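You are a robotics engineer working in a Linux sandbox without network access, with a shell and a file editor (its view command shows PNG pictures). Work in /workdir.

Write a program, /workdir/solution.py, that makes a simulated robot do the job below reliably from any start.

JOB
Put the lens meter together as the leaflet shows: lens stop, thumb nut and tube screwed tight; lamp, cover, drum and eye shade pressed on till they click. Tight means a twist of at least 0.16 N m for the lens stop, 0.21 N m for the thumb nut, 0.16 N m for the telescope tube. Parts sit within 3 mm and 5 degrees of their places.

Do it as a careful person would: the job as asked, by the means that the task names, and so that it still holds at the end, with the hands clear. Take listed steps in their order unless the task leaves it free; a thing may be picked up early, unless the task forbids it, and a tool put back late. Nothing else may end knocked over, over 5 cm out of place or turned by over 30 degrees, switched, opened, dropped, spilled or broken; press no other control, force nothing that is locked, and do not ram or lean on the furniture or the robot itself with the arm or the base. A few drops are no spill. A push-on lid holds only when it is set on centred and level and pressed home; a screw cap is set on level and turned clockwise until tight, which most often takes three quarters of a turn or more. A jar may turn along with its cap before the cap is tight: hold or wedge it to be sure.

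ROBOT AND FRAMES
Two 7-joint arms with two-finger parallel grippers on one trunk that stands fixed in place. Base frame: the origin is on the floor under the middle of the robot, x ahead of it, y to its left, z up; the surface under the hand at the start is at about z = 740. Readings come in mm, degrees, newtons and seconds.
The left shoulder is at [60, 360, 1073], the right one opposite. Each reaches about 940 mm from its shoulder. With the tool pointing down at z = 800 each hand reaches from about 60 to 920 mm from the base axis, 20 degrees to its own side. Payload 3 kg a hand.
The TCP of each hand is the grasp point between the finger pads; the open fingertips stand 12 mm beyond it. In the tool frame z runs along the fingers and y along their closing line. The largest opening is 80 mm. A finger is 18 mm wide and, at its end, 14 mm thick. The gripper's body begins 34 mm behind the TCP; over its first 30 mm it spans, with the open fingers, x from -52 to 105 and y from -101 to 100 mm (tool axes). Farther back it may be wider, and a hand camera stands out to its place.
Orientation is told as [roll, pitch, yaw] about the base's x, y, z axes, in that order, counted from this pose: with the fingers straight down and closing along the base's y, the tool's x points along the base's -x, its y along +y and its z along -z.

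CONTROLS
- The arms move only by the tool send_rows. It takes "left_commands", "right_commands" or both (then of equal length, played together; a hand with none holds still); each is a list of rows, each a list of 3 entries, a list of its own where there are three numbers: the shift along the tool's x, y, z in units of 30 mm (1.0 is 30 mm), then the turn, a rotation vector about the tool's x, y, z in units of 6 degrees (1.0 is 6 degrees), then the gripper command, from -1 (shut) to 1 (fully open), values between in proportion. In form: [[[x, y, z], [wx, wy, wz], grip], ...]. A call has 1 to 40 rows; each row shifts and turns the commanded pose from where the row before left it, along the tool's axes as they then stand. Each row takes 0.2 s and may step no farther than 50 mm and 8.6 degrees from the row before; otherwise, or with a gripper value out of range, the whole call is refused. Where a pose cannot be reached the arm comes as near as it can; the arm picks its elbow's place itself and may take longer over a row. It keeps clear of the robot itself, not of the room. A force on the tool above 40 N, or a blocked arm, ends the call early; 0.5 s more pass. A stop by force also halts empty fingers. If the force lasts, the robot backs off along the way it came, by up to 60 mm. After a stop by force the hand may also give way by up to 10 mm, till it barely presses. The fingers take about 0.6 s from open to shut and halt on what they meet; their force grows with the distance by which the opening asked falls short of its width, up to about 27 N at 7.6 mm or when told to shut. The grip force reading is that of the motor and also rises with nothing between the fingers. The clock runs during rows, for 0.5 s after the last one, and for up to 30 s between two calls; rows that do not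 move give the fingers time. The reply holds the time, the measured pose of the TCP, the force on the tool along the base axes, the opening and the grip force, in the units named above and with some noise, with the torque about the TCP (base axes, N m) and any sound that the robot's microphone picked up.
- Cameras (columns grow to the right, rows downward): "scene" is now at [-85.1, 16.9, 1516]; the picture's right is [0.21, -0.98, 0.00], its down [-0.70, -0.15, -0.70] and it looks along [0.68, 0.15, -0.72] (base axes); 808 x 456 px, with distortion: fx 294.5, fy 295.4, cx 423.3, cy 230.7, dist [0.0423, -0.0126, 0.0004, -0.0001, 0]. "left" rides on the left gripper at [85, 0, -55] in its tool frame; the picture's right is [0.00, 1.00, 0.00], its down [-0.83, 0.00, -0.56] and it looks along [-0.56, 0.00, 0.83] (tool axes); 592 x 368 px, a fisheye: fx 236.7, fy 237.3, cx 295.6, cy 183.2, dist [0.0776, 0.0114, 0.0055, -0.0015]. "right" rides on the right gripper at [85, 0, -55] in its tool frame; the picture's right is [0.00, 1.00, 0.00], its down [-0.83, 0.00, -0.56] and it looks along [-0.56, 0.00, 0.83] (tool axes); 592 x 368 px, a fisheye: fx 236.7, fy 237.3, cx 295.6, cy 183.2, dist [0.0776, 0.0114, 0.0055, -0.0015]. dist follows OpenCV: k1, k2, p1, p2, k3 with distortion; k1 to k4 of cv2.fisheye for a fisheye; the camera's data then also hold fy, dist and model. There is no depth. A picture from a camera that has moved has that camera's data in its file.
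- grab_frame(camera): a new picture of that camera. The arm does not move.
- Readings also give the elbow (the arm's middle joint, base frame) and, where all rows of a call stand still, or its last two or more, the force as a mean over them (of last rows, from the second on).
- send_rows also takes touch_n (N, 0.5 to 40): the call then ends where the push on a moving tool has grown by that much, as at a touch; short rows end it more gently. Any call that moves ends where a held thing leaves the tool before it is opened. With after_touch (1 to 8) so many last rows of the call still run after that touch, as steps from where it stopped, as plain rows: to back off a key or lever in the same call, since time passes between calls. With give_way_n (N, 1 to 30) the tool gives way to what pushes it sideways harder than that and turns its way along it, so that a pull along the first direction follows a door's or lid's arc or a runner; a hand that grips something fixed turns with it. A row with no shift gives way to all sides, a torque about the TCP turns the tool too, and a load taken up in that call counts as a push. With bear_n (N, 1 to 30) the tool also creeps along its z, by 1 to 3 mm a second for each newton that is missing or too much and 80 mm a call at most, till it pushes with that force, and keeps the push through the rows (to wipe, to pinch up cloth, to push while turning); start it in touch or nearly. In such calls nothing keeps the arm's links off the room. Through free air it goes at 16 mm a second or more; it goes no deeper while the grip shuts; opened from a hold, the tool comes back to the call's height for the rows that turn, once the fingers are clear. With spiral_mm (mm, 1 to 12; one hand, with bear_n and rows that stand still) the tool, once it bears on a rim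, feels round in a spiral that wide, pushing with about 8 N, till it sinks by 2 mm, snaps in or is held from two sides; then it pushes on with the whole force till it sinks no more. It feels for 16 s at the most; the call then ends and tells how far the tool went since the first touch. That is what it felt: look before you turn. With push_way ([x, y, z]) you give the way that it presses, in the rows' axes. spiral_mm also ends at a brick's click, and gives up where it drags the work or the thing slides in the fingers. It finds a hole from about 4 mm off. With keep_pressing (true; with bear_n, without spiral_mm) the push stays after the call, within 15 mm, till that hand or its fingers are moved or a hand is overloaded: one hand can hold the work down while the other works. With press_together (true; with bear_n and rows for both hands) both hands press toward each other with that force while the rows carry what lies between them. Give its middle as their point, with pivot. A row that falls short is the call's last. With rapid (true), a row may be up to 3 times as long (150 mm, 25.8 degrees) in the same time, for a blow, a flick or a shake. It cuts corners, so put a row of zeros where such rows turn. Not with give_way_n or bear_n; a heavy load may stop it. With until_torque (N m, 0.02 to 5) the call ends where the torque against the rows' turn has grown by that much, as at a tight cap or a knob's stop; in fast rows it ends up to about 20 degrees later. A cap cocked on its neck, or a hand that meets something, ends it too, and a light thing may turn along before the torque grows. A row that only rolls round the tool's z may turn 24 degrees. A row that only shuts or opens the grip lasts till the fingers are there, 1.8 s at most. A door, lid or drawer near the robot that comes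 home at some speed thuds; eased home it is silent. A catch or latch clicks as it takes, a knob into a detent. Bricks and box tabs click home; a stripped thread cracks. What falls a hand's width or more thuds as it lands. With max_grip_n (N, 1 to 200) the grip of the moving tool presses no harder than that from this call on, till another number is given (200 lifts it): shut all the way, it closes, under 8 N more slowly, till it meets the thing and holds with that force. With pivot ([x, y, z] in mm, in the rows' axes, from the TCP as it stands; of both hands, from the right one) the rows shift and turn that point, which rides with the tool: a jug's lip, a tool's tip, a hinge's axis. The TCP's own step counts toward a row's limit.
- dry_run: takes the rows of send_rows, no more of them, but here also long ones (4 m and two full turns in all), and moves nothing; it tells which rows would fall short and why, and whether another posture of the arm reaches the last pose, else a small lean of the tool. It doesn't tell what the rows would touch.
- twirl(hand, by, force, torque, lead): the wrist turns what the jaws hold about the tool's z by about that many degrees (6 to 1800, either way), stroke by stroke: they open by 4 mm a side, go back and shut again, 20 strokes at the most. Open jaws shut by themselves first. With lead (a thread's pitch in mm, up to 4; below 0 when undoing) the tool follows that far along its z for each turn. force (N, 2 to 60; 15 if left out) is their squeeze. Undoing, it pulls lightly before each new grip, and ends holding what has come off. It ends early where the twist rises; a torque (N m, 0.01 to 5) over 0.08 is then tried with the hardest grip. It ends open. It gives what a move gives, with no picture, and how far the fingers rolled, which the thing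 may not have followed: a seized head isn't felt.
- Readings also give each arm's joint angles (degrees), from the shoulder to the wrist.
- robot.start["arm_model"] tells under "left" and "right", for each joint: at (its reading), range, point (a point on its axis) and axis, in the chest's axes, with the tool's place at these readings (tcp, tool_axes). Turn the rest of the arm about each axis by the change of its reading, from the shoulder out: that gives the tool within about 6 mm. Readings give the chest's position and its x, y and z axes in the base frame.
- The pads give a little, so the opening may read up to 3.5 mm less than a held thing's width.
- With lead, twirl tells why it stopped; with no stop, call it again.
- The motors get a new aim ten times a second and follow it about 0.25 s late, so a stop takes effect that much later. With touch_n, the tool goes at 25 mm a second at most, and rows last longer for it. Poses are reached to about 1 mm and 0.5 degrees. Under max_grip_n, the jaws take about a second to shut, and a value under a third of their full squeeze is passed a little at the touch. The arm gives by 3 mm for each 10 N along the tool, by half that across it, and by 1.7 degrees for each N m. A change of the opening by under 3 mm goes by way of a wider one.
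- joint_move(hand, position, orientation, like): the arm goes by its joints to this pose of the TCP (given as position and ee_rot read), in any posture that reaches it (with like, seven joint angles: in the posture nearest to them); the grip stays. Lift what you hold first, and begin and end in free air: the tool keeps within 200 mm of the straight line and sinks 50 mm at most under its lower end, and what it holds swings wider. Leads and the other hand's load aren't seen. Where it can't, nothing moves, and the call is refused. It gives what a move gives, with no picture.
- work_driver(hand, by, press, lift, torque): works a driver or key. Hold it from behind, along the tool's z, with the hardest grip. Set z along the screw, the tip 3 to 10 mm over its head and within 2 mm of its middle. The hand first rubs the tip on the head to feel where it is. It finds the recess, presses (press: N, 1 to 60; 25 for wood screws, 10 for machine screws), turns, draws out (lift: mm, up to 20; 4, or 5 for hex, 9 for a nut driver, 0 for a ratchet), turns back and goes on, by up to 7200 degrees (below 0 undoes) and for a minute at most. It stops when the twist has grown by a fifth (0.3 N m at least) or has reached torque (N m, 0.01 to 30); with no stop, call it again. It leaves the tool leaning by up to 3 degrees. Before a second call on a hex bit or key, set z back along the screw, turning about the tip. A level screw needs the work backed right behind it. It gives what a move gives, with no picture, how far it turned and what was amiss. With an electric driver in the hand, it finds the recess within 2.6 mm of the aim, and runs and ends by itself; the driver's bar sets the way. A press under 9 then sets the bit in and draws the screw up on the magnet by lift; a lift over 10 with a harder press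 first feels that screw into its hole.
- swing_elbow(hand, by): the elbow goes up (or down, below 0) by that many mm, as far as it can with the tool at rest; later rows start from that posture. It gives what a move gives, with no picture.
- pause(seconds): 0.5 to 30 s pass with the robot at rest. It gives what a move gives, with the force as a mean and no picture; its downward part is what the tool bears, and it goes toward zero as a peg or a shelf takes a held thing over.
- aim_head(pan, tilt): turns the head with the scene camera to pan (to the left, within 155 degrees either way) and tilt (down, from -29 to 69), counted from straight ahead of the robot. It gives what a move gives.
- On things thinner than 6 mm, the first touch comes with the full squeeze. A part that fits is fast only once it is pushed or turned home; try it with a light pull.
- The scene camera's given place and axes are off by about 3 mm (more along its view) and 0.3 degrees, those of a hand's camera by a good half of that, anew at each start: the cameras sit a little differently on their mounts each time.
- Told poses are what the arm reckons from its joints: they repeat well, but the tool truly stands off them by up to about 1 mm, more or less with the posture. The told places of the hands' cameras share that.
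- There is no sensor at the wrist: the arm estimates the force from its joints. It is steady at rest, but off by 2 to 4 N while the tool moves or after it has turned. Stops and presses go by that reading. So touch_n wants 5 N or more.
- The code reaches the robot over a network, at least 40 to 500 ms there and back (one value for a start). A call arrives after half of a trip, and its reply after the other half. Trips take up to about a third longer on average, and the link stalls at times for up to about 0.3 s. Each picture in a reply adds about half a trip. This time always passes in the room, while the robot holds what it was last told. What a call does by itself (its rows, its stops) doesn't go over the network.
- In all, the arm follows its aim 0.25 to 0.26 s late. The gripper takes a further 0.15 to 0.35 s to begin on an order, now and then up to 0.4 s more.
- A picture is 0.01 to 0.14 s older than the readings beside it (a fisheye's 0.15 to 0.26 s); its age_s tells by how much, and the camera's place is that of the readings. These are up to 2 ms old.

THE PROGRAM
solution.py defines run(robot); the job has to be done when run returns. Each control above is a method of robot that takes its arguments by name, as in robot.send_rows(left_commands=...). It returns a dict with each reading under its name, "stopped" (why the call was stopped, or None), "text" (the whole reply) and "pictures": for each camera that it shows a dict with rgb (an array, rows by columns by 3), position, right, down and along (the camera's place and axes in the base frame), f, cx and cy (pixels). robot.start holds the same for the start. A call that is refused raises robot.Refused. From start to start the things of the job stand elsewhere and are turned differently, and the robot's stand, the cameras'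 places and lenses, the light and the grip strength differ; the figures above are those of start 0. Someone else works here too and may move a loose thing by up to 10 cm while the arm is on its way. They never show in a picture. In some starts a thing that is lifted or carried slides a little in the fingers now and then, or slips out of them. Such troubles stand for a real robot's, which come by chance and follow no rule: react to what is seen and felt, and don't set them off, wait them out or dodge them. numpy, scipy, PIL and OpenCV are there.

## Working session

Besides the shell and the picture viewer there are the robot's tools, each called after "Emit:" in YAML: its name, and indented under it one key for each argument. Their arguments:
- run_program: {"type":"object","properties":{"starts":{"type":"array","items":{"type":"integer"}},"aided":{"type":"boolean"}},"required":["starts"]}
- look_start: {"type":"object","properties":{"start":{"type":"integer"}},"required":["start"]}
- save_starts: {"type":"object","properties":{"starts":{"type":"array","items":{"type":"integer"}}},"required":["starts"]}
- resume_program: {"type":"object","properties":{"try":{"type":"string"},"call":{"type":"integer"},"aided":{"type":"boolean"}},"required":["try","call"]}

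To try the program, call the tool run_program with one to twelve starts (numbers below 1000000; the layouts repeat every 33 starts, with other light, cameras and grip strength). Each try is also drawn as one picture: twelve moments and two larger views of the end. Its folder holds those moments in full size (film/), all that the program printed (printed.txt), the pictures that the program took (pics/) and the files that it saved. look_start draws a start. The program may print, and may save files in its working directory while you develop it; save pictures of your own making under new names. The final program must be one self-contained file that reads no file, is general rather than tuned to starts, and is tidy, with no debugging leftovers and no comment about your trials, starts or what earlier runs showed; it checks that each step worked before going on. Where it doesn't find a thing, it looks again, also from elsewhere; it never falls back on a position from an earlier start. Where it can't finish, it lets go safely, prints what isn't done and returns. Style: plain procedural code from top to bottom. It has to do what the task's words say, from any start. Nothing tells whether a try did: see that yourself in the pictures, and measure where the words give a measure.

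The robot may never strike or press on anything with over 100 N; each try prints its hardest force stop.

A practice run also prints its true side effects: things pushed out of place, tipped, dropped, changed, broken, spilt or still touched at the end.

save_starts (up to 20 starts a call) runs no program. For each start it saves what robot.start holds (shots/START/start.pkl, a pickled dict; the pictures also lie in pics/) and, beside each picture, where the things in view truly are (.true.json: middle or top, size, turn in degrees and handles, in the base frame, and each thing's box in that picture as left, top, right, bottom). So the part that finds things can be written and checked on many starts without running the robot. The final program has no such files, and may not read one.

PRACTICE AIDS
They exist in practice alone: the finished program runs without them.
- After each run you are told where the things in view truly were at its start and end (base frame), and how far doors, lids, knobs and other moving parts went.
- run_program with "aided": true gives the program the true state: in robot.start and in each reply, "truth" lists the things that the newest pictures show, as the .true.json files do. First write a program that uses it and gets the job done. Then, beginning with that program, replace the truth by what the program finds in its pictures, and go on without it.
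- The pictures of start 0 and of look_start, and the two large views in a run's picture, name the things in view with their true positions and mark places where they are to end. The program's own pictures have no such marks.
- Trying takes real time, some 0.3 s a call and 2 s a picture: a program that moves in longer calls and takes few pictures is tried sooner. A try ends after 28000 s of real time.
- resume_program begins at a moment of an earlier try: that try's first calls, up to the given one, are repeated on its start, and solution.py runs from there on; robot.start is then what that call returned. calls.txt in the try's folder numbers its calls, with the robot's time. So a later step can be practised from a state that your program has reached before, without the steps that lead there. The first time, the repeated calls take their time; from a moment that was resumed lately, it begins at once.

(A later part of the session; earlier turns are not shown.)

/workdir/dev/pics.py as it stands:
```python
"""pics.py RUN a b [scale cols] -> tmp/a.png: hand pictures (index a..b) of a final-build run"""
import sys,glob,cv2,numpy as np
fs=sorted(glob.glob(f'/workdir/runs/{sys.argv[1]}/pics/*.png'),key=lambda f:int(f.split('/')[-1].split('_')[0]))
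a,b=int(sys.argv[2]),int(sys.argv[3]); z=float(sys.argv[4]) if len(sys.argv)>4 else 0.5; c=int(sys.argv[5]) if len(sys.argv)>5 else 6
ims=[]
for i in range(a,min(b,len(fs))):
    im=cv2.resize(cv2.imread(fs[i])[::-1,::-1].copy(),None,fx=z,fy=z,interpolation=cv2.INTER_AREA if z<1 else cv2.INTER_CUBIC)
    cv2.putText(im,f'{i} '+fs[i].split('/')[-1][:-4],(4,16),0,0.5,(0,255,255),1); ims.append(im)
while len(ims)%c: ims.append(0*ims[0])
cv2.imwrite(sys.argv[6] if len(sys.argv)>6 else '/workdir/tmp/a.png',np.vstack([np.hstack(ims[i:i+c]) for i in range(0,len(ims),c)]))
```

```bash
cd /workdir && cat src/c_find.py
```

```text
# ---------------------------------------------------------------- colours

# Log brightness against the mat and its spread; red over green and blue over
# yellow; the spread of these two along and across the hue.
PAINTS = {
    "mat": (-0.1, 0.25, -0.09, 0.14, 0.05, 0.035),
    "cream": (0.25, 0.3, 0.02, -0.09, 0.028, 0.018),
    "white": (0.45, 0.22, 0.0, -0.01, 0.022, 0.02),
    "steel": (-0.1, 0.4, -0.01, 0.03, 0.08, 0.035),
    "black": (-1.2, 0.33, -0.02, 0.05, 0.13, 0.07),
    "brass": (-0.2, 0.5, 0.17, -0.7, 0.24, 0.07),
    "yellow": (0.0, 0.45, 0.14, -0.92, 0.25, 0.07),
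    "orange": (-0.2, 0.4, 0.53, -0.84, 0.22, 0.08),
    "red": (-0.4, 0.35, 0.82, -0.42, 0.27, 0.1),
    "purple": (-0.3, 0.35, 0.37, 0.47, 0.17, 0.08),
    "blue": (-0.45, 0.4, -0.36, 0.7, 0.18, 0.09),
    "teal": (-0.4, 0.45, -0.6, 0.35, 0.17, 0.08),
    "green": (-0.7, 0.55, -0.45, -0.1, 0.15, 0.14),
}


def tones(view):
    logs = np.log(cv2.GaussianBlur(view["rgb"], (0, 0), 0.7) + 10)
    return logs @ np.float32([[1 / 3, 1, -0.5], [1 / 3, -1, -0.5], [1 / 3, 0, 1]])


def likeness(view, paint):
    """For each pixel, from 0 to 1, how much it looks like the paint."""
    if paint not in view:
        light, light_spread, red, blue, along, across = PAINTS[paint]
        hue = unit(np.array([red, blue]))
        scale = np.float32([[1 / light_spread, 0, 0], [0, *hue / along], [0, *hue[::-1] * [-1, 1] / across]])
        off = (tones(view) - np.float32(NOW["cast"][view["name"]] + [light, red, blue])) @ scale.T
        view[paint] = 1 / (1 + ((off ** 2).sum(2) / 5) ** 2)
    return view[paint]


def edge_maps(view):
    """For eight directions of the normal, how much each pixel looks like an edge."""
    if "edges" not in view:
        logs = np.log(cv2.GaussianBlur(view["rgb"], (0, 0), 0.8) + 40)
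        east, south = cv2.Sobel(logs, -1, 1, 0) / 8, cv2.Sobel(logs, -1, 0, 1) / 8
        slope = [np.linalg.norm(east * float(np.cos(t)) + south * float(np.sin(t)), axis=2)
                 for t in np.arange(8) * np.pi / 8]
        clear = np.maximum(np.array(slope) - 1.5 * np.roll(slope, 4, 0), 0)
        view["edges"] = np.uint8(255 * np.minimum(1, 1.25 * clear / (clear + 0.03)))
    return view["edges"]


def lattice(xs, ys, z=0.0):
    return np.stack(np.broadcast_arrays(*np.meshgrid(xs, ys, indexing="ij"), z), -1).astype(float)


def learn_cast(views):
    """Take each camera's brightness and colour cast from how it shows the mat."""
    points = carry(NOW["mat"], lattice(np.arange(-140, 141, 10), np.arange(-330, 331, 10))).reshape(-1, 3)
    for name in {view["name"] for view in views}:
        seen = [sample(tones(view), to_pixels(view, points)[None])[0][unhidden(view, points, [own_hand(view)])]
                for view in views if view["name"] == name]
        seen = np.vstack(seen)
        bluer = seen[seen[:, 2] > np.percentile(seen[:, 2], 75) - 0.07]
        NOW["cast"][name] = np.median(bluer, 0) - [0, *PAINTS["mat"][2:4]]


# ---------------------------------------------------------------- finding things

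# Patches by which a thing is first noticed: paint, middle, least and most area.
MARKS = {
    "base": [("black", (-43, -69, 43), 200, 1600), ("blue", (-43, -69, 55), 400, 2900)],
    "lamp": [("green", (0, 0, 19), 60, 500)],
    "battery": [("green", (0, 0, 14), 60, 750), ("brass", (0, 0, 41), 70, 520)],
    "wheel": [("white", (0, 0, 8), 500, 3000)],
    "cover": [("blue", (0, 0, 11), 400, 2900)],
    "drum": [("orange", (0, 0, 10), 300, 1600)],
    "stop": [("black", (0, 0, 20), 400, 2200)],
    "table": [("teal", (0, 0, 9), 200, 3500)],
    "pad": [("purple", (0, 0, 14), 150, 1200)],
    "arm": [("yellow", (0, -28, 8), 500, 2700)],
    "pin": [("red", (0, 0, 19), 35, 330)],
    "bridge": [("cream", (0, -22, 16), 1500, 8000), ("black", (0, 0, 25), 15, 110)],
    "tube": [("black", (0, 0, 44), 100, 600), ("brass", (0, 0, 3), 60, 600)],
    "nut": [("brass", (0, 0, 10), 250, 1200), ("yellow", (0, 0, 10), 250, 1200)],
    "eyepiece": [("blue", (0, 0, 20), 100, 1300)],
    "shade": [("black", (0, 0, 8), 300, 1800)],
}


def find_mat(views):
    """The pose of the blue work mat, or None."""
    points = lattice(np.arange(100, 1200, 5), np.arange(-1000, 1000, 5), TABLE_Z)
    blue = np.zeros(points.shape[:2], np.float32)
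    for view in views:
        tone, pixels = tones(view), to_pixels(view, points)
        grey = np.median(tone[tone[..., 0] > np.percentile(tone[..., 0], 45)], 0)
        light, red, bluish = np.moveaxis(sample(tone, pixels) - grey, -1, 0)
        like = (light > -0.8) & (red < -0.03) & (bluish > 0.09) & (bluish < 0.4) & in_picture(view, pixels)
        blue = np.maximum(blue, like)
    best, pose = 0.3, None
    for yaw in range(-44, 45, 2):
        x, y, _ = np.moveaxis(abs(carry(turn(z=-yaw), lattice(*[np.arange(-400, 401, 5)] * 2))), -1, 0)
        inside, around = (x <= 150) & (y <= 340), (x <= 180) & (y <= 370)
        cover = cv2.filter2D(blue, -1, np.float32(2.0 * inside - around) / inside.sum())
        if cover.max() > best:
            best, pose = cover.max(), shift(*points.reshape(-1, 3)[cover.argmax()]) @ turn(z=yaw)
    return pose


def solids_of(kind):
    """A thing's solids; those of the base take in all that sits on it."""
    fitted = NOW["fitted"] if kind == "base" else []
    return SHAPES[kind] + [(s[0], s[1] + x, s[2] + y, s[3], s[4], s[5] + z, s[6] + z, s[7])
                           for part, (x, y, z) in fitted for s in SHAPES[part]]


def corners(kind):
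    return creases([solid for solid in SHAPES[kind] if not hollow(solid)], 2.0)[:, :3]


def middle(kind):
    solids = [solid for solid in SHAPES[kind] if not hollow(solid)]
    weights = [s[3] * s[4] * (s[6] - s[5]) * (1 if square(s) else np.pi) * (1 + (s[7] == "brass")) for s in solids]
    return np.average([(s[1], s[2], (s[5] + s[6]) / 2) for s in solids], 0, weights)


def rests(kind):
    """The poses in which a part can lie on a level surface at z = 0, upright first."""
    planes, centre = ConvexHull(corners(kind)).equations, middle(kind)
    downs, poses = [np.array([0, 0, -1.0])], [np.eye(4)]
    for plane in planes[np.argsort(-planes[:, :3] @ centre - planes[:, 3])]:
        foot = centre - (plane[:3] @ centre + plane[3]) * plane[:3]
        down = np.array([np.hypot(*plane[:2]), 0, plane[2]]) if kind in ROUND else plane[:3]
        if (planes[:, :3] @ foot + planes[:, 3]).max() < 0.05 and max(np.dot(downs, down)) < 0.9:
            axis = unit(np.cross(down, [0, 0, -1]) + [0, 1e-6, 0])
            downs.append(down)
            poses.append(shift(z=-plane[3]) @ turn(*axis * np.degrees(np.arccos(np.clip(-down[2], -1, 1)))))
    return poses


def nearest_rest(kind, pose):
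    return max(rests(kind), key=lambda rest: rest[2, :3] @ pose[2, :3])


def match(view, kind, pose, screens, moves):
    """How well the view shows the thing at the pose shifted by each move, and how much of it is in sight."""
    solids, screens, eye = solids_of(kind), [own_hand(view), *screens], eye_pose(view)[:3, 3]
    if kind == "finger pads":
        screens = []
    points, pixels, normals, share = outline(view, solids, pose, screens)
    if share < 0.2 or len(points) < 8:
        return np.zeros(len(moves)), 0.0

    def moved(points):
        at = to_pixels(view, points)
        slopes = np.stack([to_pixels(view, points + axis) - at for axis in np.eye(3)])
        at = np.rint(at + np.tensordot(moves, slopes, 1)).astype(int)
        return at[..., 1].clip(0, view["rgb"].shape[0] - 1), at[..., 0].clip(0, view["rgb"].shape[1] - 1)

    ways = np.rint(np.arctan2(normals[:, 1], normals[:, 0]) * 8 / np.pi).astype(int) % 8
    edges = edge_maps(view)[(ways, *moved(points))].mean(1) / 255
    low, high = pixels.min(0), pixels.max(0)
    step = max(1.0, np.sqrt(np.prod(high - low)) / 20)
    rim = int(np.ceil(2.5 / step)) + 1
    area = lattice(*[np.arange(a - rim * step, b + rim * step, step) for a, b in zip(low, high)])
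    rays = to_rays(view, area[..., :2].reshape(-1, 2))
    depth, which = cast(solids, pose, eye, rays)
    surface = eye + rays * np.where(which < 0, np.linalg.norm(points.mean(0) - eye), depth)[:, None]
    seen = unhidden(view, surface, screens)
    paints = np.array([solid[7] or "" for solid in solids] + [""])[which]
    inside = [likeness(view, paint)[moved(surface[seen & (paints == paint)])] for paint in set(paints[seen]) - {""}]
    shape = np.uint8(which >= 0).reshape(area.shape[:2])
    beyond = cv2.dilate(shape, None, iterations=rim) > cv2.dilate(shape, None, iterations=rim - 1)
    beyond = beyond.ravel() & seen
    if not inside or not beyond.any():
        return np.zeros(len(moves)), 0.0
    spill = likeness(view, MARKS[kind][0][0] if kind in MARKS else solids[0][7])[moved(surface[beyond])].mean(1)
    return np.sqrt(edges * np.hstack(inside).mean(1)) * (1 - 0.7 * spill), share


def evidence(views, kind, pose, screens):
    """How well the views show the thing at the pose, by its colours and by how exactly its edges lie."""
    edges = fit(solids_of(kind), pose, views, [0.3, 0.3, 0, 0, 0, 0], (1.5, 1.5), screens=screens)[1]
    return (best_match(views, kind, [pose], screens, spread(0.6, 3))[0] + edges) / 2


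def presence(view, kind, pose, screens):
    """How well one view shows the thing at the pose; 1 if too little of that place is in sight to tell."""
    scores, share = match(view, kind, pose, screens, spread(0.6, 3))
    return max(scores.max(), evidence([view], kind, pose, screens)) if share else 1.0


def nearest_views(views, point, screens, count):
    views = [view for view in views if unhidden(view, point[None], [own_hand(view), *screens])[0]]
    return sorted(views, key=lambda view: np.linalg.norm(eye_pose(view)[:3, 3] - point))[:count]


def spread(reach, count=11, heights=(0,)):
    """Shifts by up to reach along x and y, at each of the heights."""
    return np.array(list(itertools.product(*[np.linspace(-reach, reach, count)] * 2, heights)))


def best_match(views, kind, poses, screens, moves):
    """The best score and pose among the poses, each shifted by each of the moves."""
    best = 0.0, poses[0]
    for pose in poses:
        results = [match(view, kind, pose, screens, moves) for view in views]
        scores = sum(score * share for score, share in results) / max(0.8, sum(share for _, share in results))
        if np.max(scores) > best[0]:
            best = scores.max(), shift(*moves[scores.argmax()]) @ pose
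    return best


def spun(pose, point, angle):
    """The pose turned about the vertical through a point."""
    return shift(*point) @ turn(z=angle) @ shift(*-np.asarray(point)) @ pose


def on_bench(point):
    x, y, _ = carry(inverse(NOW["mat"]), point)
    behind = [carry(inverse(foot), point) for foot in NOW["leaflets"]]
    return -210 < x < WALL and -620 < y < 560 and not any(back > 0 and abs(side) < 205 for back, side, _ in behind)


def noticed(views, kind, rest, screens, within):
    """Places of the patches that could be marks of the thing lying in a rest, with their views and marks."""
    found = []
    for paint, mark, least, most in MARKS[kind]:
        for view, level in itertools.product(views, (0.5, 0.75)):
            _, _, sizes, centres = cv2.connectedComponentsWithStats(np.uint8(likeness(view, paint) > level))
            eye, rays = eye_pose(view)[:3, 3], to_rays(view, centres)
            depth = (carry(rest, mark)[2] - eye[2]) / np.minimum(rays[:, 2], -1e-3)
            places, areas = eye + rays * depth[:, None], sizes[:, 4] * (depth / view["f"]) ** 2
            likely = (areas > least) & (areas < most) & (sizes[:, 4] > 6) & (depth < 520)
            for i in np.flatnonzero(likely & unhidden(view, places, [own_hand(view), *screens])):
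                if within(places[i]):
                    found.append((depth[i], places[i], view, mark))
    kept = []
    for _, place, view, mark in sorted(found, key=lambda entry: entry[0]):
        if all(np.linalg.norm(place - other[0]) > 6 or mark != other[2] for other in kept):
            kept.append((place, view, mark))
    return kept


def even(kind, pose):
    """Whether a thing in this pose looks the same from all sides."""
    return kind in ROUND and abs(pose[2, 2]) > 0.99


def refined(views, kind, pose, screens, reach=7):
    """The score and the pose of a thing that lies about at the pose."""
    centre, yaws = carry(pose, middle(kind)), [0] if even(kind, pose) else range(-8, 9, 2)
    near = nearest_views(views, centre, screens, 3) or views[-1:]
    pose = best_match(near, kind, [spun(pose, centre, yaw) for yaw in yaws], screens, spread(reach))[1]
    slack = [3, 3, 0, 0, 0, 0 if even(kind, pose) else 4]
    pose = fit(solids_of(kind), pose, near, slack, (3, 2, 1.5), shift(*centre), screens)[0]
    return best_match(near, kind, [pose], screens, spread(0.5, 5))[0], pose


def candidates(views, kind, poses, screens, within=on_bench):
    """Scores and poses of what looks like the thing in one of the resting poses."""
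    found = []
    for rest in poses:
        rough, kept = [], []
        for place, view, mark in noticed(views, kind, rest, screens, within):
            pose = shift(*place - carry(rest, mark)) @ rest
            tries = [spun(pose, place, yaw) for yaw in range(0, 1 if even(kind, rest) else 360, 12)]
            rough.append(best_match([view], kind, tries, screens, spread(9)))
        for score, pose in sorted(rough, key=lambda entry: -entry[0])[:10]:
            if score > 0.3 and not any(np.all(np.less(apart(pose, other), (5, 15))) for other in kept):
                kept.append(pose)
        found += [refined(views, kind, pose, screens) for pose in kept]
    return found


def crossings(views, kind, screens, within):
    """Places, at any height, where two views show a patch that could be a mark of the thing; each with its mark."""
    found = []
    for (paint, mark, least, most), view, level in itertools.product(MARKS[kind], views, (0.4, 0.7)):
        _, _, sizes, centres = cv2.connectedComponentsWithStats(np.uint8(likeness(view, paint) > level))
        eye, rays = eye_pose(view)[:3, 3], to_rays(view, centres)
        depths = (TABLE_Z + np.arange(3, 170, 1.5) - eye[2]) / np.minimum(rays[:, 2:], -0.1)
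        places, areas = eye + rays[:, None] * depths[..., None], sizes[:, 4:] * (depths / view["f"]) ** 2
        known = np.min([cast(solids, pose, eye, rays)[0] for solids, pose in [own_hand(view), *screens]], 0)
        support = sum(sample(cv2.GaussianBlur(likeness(other, paint), (0, 0), 0.6 * np.sqrt(least)),
                             to_pixels(other, places)) for other in views if other is not view)
        support = support * (areas > 0.6 * least) * (areas < most) * (depths < known[:, None] - 4)
        for row, weights in zip(places, support):
            if weights.max() > 0.35 and within(row[weights.argmax()]):
                found.append((weights.max(), np.average(row, 0, weights > 0.85 * weights.max()), mark))
    groups = []
    for _, place, mark in sorted(found, key=lambda entry: -entry[0]):
        near = [places for places, other in groups if other == mark and np.linalg.norm(place - places[0]) < 14]
        if near:
            near[0].append(place)
        else:
            groups.append(([place], mark))
    return [(np.median(places, 0), mark) for places, mark in sorted(groups, key=lambda group: -len(group[0]))[:3]]


def attitudes(kind):
    """Turns that between them come within about 15 degrees of any in which a thing may lie."""
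    rolls = [0] if kind in ROUND else np.arange(0, 360 if kind in LOPSIDED else 180, 22.5)
    return [turn(z=yaw) @ turn(y=tilt) @ turn(z=roll) for tilt in np.arange(0, 181, 22.5) for roll in rolls
            for yaw in np.linspace(0, 360, int(16 * np.sin(np.radians(tilt))) + 2)[1:]]


def freed(views, kind, pose, screens, reaches):
    """The pose fitted with no surface taken for granted."""
    frame = shift(*carry(pose, middle(kind)))
    return fit(SHAPES[kind], pose, views, [4, 4, 4, 12, 12, 12], reaches, frame, screens)[0]


def tumbled(views, kind, screens, within):
    """Poses of what looks like the thing, lying at any height and in any way."""
    found, moves = [], spread(6, 5, np.linspace(-6, 6, 5))
    for place, mark in crossings(views, kind, screens, within):
        poses = [shift(*place) @ attitude @ shift(*np.negative(mark)) for attitude in attitudes(kind)]
        for some, count in ((nearest_views(views, place, screens, 1), len(poses) // 4), (views, 12)):
            rough = [best_match(some, kind, [pose], screens, moves) for pose in poses]
            order = np.argsort([-score for score, _ in rough])[:count]
            poses = [poses[i] for i in order]
        found += [freed(views, kind, rough[i][1], screens, (9, 7, 5, 4)) for i in order if rough[i][0] > 0.2]
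    return found


def ticks(views, pose, height):
    """How plainly the wheel's rim shows ticks at this height."""
    t = np.radians(np.arange(360))
    ring, total = carry(pose, np.c_[28 * np.cos(t), 28 * np.sin(t), height + 0 * t]), 0.0
    for view in views:
        light = sample(tones(view), to_pixels(view, ring)[None])[0, :, 0]
        facing = (unit(eye_pose(view)[:3, 3] - ring) * unit(ring - ring.mean(0))).sum(1)
        seen = unhidden(view, ring, [own_hand(view), *standing()]) & (facing > 0.3)
        total += abs(2 * light - np.roll(light, 4) - np.roll(light, -4))[seen].sum()
    return total


def side_shown(views, kind, pose):
    """For a part whose outline is the same upside down: how much speaks for this side being up."""
    if kind == "wheel":
        return ticks(views, pose, 3) * (1 + 0.15 * pose[2, 2])
    if kind == "table":
        return pose[2, 2]
    return sum((edge_pulls(view, SHAPES[kind], pose, [own_hand(view), *standing()], 1.5, pose)[2] - 0.25).sum()
               for view in views)


def settled(views, kind, pose):
    """A freely fitted pose with the right side up, evened out if the part lies about flat."""
    if kind in ("wheel", "cover", "drum", "table"):
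        pose = max(pose, pose @ shift(*2 * middle(kind)) @ turn(y=180), key=lambda one: side_shown(views, kind, one))
    if kind in ROUND:
        pose = pose @ turn(z=np.degrees(np.arctan2(-pose[2, 1], -pose[2, 0])))
    tilt = np.cross(pose[2, :3], nearest_rest(kind, pose)[2, :3])
    if np.linalg.norm(np.cross(corners(kind) - middle(kind), tilt), axis=1).max() < 3:
        pose = pose @ shift(*middle(kind)) @ turn(*-np.degrees(tilt)) @ shift(*-middle(kind))
    height = carry(pose, corners(kind))[:, 2].min() - TABLE_Z
    return shift(z=-height if height < 2 else DECK - height if abs(height - DECK + 1) < 3 else 1) @ pose


def calibrate(views):
    """Correct a hand camera's told place by where its pictures show the open fingers."""
    hand = views[0]["name"]
    moves = spread(4.5, 19, np.linspace(-4.5, 4.5, 19))
    scores = sum(match(view, "finger pads", view["tool"], [], moves @ view["tool"][:3, :3].T)[0] for view in views)
    off = moves[scores.argmax()]
    for reach in (2, 1.5, 1.5, 1.5):
        pulls = [edge_pulls(view, SHAPES["finger pads"], view["tool"] @ shift(*off), [], reach, view["tool"])
                 for view in views]
        off = off + np.linalg.solve(sum(p[0] for p in pulls)[:3, :3] + np.eye(3), sum(p[1] for p in pulls)[:3])
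    NOW["mount"][hand] = shift(*-off) @ NOW["mount"][hand]
```

```bash
cd /workdir && cat src/g_survey.py; python dev/pics.py 035_start191 69 122 0.42 7
```

```text
# ---------------------------------------------------------------- looking over the bench

# Spots of the mat, from left to right, over which a hand takes its first and its further pictures.
FIRST_SPOTS = [(-85, 270), (40, 200), (-85, 0), (40, -200), (-85, -290)]
FURTHER_SPOTS = [(0, 460), (-170, 330), (230, 230), (-170, 0), (170, 0), (120, -230), (-170, -330), (50, -480)]

# Spots of the meter that a hand looks at for a part that fell onto it.
METER_SPOTS = [(0, -48, 50), (-58, 45, 55), (58, 50, 55), (0, 35, 145)]


def wake(robot):
    """Note how the robot stands; give the views that it starts with."""
    start = robot.start
    chest = shift(*start["chest position"])
    chest[:3, :3] = np.array(start["chest axes"]).T
    NOW.update(robot=robot, reading=start, chest=chest, creases={}, cast={}, hand="left", load=None, heard="",
               mat=None, base=None, loose=[], traces=[], placed=None, fitted=[], undone=[],
               opening={hand: 80 for hand in HANDS}, failed={hand: [] for hand in HANDS})
    NOW["aim"] = {hand: tool(hand) for hand in HANDS}
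    NOW["arms"] = {hand: dict(start["arm_model"][hand], tool=inverse(chest) @ tool(hand)) for hand in HANDS}
    views = [make_view(name, picture, NOW["aim"].get(name, told_pose(picture)), 80)
             for name, picture in start["pictures"].items()]
    NOW["mount"] = {view["name"]: inverse(view["tool"]) @ told_pose(view) for view in views}
    return views


def head_views():
    """Pictures from the head to both sides, with the hands out of the way."""
    views = []
    for hand in HANDS:
        glide(hand, parking(hand))
    for pan in (30, -30, 0):
        call("aim_head", pan=pan, tilt=45)
        picture = ask("grab_frame", camera="scene")["pictures"]["scene"]
        views.append(make_view("scene", picture, told_pose(picture), 80))
    return views


def views_from(stands):
    """A picture from each of the hands and tool poses that can be reached."""
    views = []
    for hand, pose in stands:
        try:
            take_turn(hand)
            travel(hand, pose, 80)
            views.append(look(hand))
        except Setback as setback:
            print(f"Setback: {setback}.")
            note("VIEW SETBACK", setback)  #dbg
            rise(hand, 40)
    return views


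def overview():
    poses = [shift(*carry(NOW["mat"], (*spot, 250))) @ DOWN for spot in FIRST_SPOTS]
    lefts = np.clip(sum(pose[1, 3] > 0 for pose in poses), 1, len(poses) - 1)
    lifts = np.maximum(0, sunk(relief()[-1], np.array(poses), fingers(80)) + 30)
    return views_from((HANDS[int(i >= lefts)], shift(z=lifts[i]) @ pose) for i, pose in enumerate(poses))


def viewpoints(point, height, count):
    """Hands and tool poses, at least so high over a point, that show it from different sides."""
    maps, screens = relief(), standing()
    leans, lifts, yaws = np.array(list(itertools.product((0, -20, 20), (0, 50, 110), range(0, 360, 20)))).T
    poses = np.array([shift(*point) @ turn(z=yaw) @ turn(y=-lean) @ shift(z=height + lift) @ DOWN
                      for lean, lift, yaw in zip(leans, lifts, yaws)])
    rays = unit((poses @ NOW["mount"]["left"])[:, :3, 3] - point)
    hidden = np.any([cast(solids, pose, point, rays)[1] >= 0 for solids, pose in screens], 0)
    costs = np.array([trouble(hand, maps, poses, 80) for hand in HANDS])
    costs += 3 * crowding(maps, shift(z=-15) @ poses, 80) + lifts / 40 + abs(leans) / 20 + 30 * hidden
    stands = []
    while len(stands) < count and costs.min() < (20 if stands else 50):
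        hand, best = np.unravel_index(costs.argmin(), costs.shape)
        stands.append((HANDS[hand], poses[best]))
        costs += np.interp(abs(wrapped(yaws - yaws[best])), (0, 40, 100), (30, 6, 0))
        costs[1 - hand] += 4
    return sorted(stands, key=lambda stand: (stand[0], wound(*stand)))


def enclosed(solids, points):
    found = np.zeros(len(points), bool)
    for solid in solids:
        _, x, y, a, b, bottom, top, _ = solid
        east, north, up = abs(points - [x, y, (bottom + top) / 2]).T
        within = (east < a / 2) & (north < b / 2) if square(solid) else np.hypot(east, north) < (a + b) / 2
        found[within & (up < (top - bottom) / 2)] = not hollow(solid)
    return found


def taken(kind, pose):
    """Whether the room that a part needs at the pose is taken by the bench, the meter or a part already known."""
    low, high = corners(kind).min(0), corners(kind).max(0)
    points = np.array(list(itertools.product(*np.linspace(low + 1, high - 1, 12).T)))
    points = carry(pose, points[enclosed(SHAPES[kind], points)])
    return any(enclosed(solids, carry(inverse(at), points)).mean() > 0.2
               for solids, at in [(FIXTURES[:2], NOW["mat"]), *standing()])


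def wanted():
    """The kinds of the parts that are neither on the meter nor known to lie anywhere."""
    kinds = [kind for kind, _, _ in STEPS[len(NOW["fitted"]) + (NOW["placed"] is not None):]]
    for part in NOW["loose"]:
        kinds.remove(part["kind"])
    return kinds


def sightings(views, fallen, within=on_bench):
    """Score, kind and pose of what looks like a wanted part on the bench, upright or else fallen, best first."""
    found = []
    for kind in sorted(set(wanted())):
        poses = [shift(z=TABLE_Z) @ rest for rest in rests(kind)[:None if fallen else 1]]
        found += [(score, kind, pose) for score, pose in candidates(views, kind, poses, standing(), within)]
    return sorted(found, key=lambda entry: -entry[0])


def adopt(found, least):
    for score, kind, pose in sorted(found, key=lambda entry: -entry[0]):
        if score > least and kind in wanted() and not taken(kind, pose):
            NOW["loose"].append({"kind": kind, "pose": pose})
            note_part("found", score, kind, pose)  #dbg


def close_sightings(views, point):
    """Like sightings, in close views around a point, for parts that lie in any way."""
    def within(place):
        return on_bench(place) and np.linalg.norm((place - point)[:2]) < 100

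    screens = standing()
    found = [(kind, pose) for score, kind, pose in sightings(views, True, within) if score > 0.3]
    askew = [(kind, pose) for kind in sorted(set(wanted())) for pose in tumbled(views, kind, screens, within)]
    found += [(kind, freed(views, kind, pose, screens, (5, 4, 3, 2, 1.5))) for kind, pose in found + askew]
    found = [(evidence(views, kind, pose, screens), kind, pose) for kind, pose in found]
    return [(score, kind, settled(views, kind, pose)) for score, kind, pose in found if score > 0.35]


def search(leads):
    """Look closely at each lead, a kind and a point, while that kind is wanted."""
    visited = []
    for kind, point in leads:
        if kind in wanted() and all(np.linalg.norm(point - old) > 45 for old in visited):
            note("  inspect", point, DEV["n"])  #dbg
            visited.append(point)
            views = views_from(viewpoints(point, 100, 3))
            found = close_sightings(views, point)
            [note_part("     maybe", *f) for f in sorted(found, key=lambda e: -e[0])[:2]]  #dbg
            adopt(found, 0.48)


def hints(views):
    """The strong and the weak leads that the views give."""
    found = [(score, kind, carry(pose, middle(kind))) for score, kind, pose in sightings(views, True)
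             if score > 0.33 and not taken(kind, pose)]
    [note("     lead", round(f[0], 2), *f[1:]) for f in found[:3]]  #dbg
    return [entry[1:] for entry in found if entry[0] > 0.5], [entry[1:] for entry in found if entry[0] <= 0.5][:5]


def further_views():
    points = carry(NOW["mat"], [(*spot, 20) for spot in FURTHER_SPOTS])
    stands = [stand for point in points for stand in viewpoints(point, 200, 1)]
    return views_from(sorted(stands, key=lambda stand: stand[0]))


def leaflet_in(views):
    """The pose in which the views show the foot of the meter's leaflet, or None."""
    poses = [NOW["leaflets"][0] @ turn(z=yaw) @ turn(y=27) for yaw in range(-8, 9, 2)]
    score, pose = best_match(views, "leaflet", poses, standing(), spread(75, 51))
    fits = [fit(SHAPES["leaflet"], shift(*NOW["mat"][:3, 0] * back) @ pose, views, [5, 5, 0, 0, 0, 2],
                (4, 3, 3, 2, 2, 1.5, 1.5), screens=standing()) for back in range(-12, 13, 2)]
    pose = max(fits, key=lambda entry: entry[1])[0]
    note("leaflet", round(score, 2), (inverse(NOW["mat"]) @ pose)[:2, 3], (yaw_of(pose) - yaw_of(NOW["mat"])).round(1))  #dbg
    return pose @ turn(y=-27) if score > 0.35 else None


def base_in(views):
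    """The pose in which the views show the base, or None."""
    found = [] if NOW["base"] is None else [refined(views, "base", NOW["base"], [])]
    if not found or found[0][0] < 0.5:
        found += candidates(views, "base", [shift(z=TABLE_Z)], [])
    note("base scores", [round(f[0], 2) for f in found])  #dbg
    return max([(0.35, None), *found], key=lambda entry: entry[0])[1]


def locate(name, finder, views):
    """The pose that a finder gives for the views, or else for these and further ones."""
    pose = finder(views)
    if pose is None:
        pose = finder(views + further_views())
    if pose is None:
        raise Setback(f"the {name} is not in sight")
    return pose


def take_stock(views):
    """Check where the base and the loose parts are, and search for those that are missing."""
    NOW["base"] = locate("base", base_in, views)
    for part in list(NOW["loose"]):
        score, pose = refined(views, part["kind"], part["pose"], standing(but=part), 3)
        if score < 0.45 or apart(pose, part["pose"])[0] > 5:
            note_part("  gone", score, part["kind"], pose)  #dbg
            forget(part)
    strong, weak = hints(views)
    on_meter = [(kind, carry(NOW["base"], spot)) for kind in wanted() for spot in METER_SPOTS]
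    search(strong + NOW["traces"] + weak + on_meter)
    if wanted():
        search(sum(hints(further_views()), []))
    note("missing", wanted())  #dbg


def note_mat(pose):
    NOW.update(mat=pose, leaflets=[pose @ shift(*foot) for foot in LEAFLETS])


def survey(views):
    """Find the mat, the base, the leaflet and the parts that stand ready."""
    mat = find_mat(views)
    if mat is None:
        mat = find_mat(head_views())
    if mat is None:
        raise Setback("the work mat is not in sight")
    note_mat(mat)
    views = overview()
    if {view["name"] for view in views} != set(HANDS):
        raise Setback("the hands do not get over the mat")
    learn_cast(views)
    for hand in HANDS:
        calibrate([view for view in views if view["name"] == hand])
    note_mat(fit(SHAPES["mat"], mat, views, [20, 20, 0, 0, 0, 3], (12, 8, 8, 5, 5, 3, 2, 2))[0])
    NOW["base"] = locate("base", base_in, views)
    NOW["leaflets"][0] = locate("leaflet", leaflet_in, views)
    adopt(sightings(views, False), 0.5)
    if wanted():
        take_stock(views)
```

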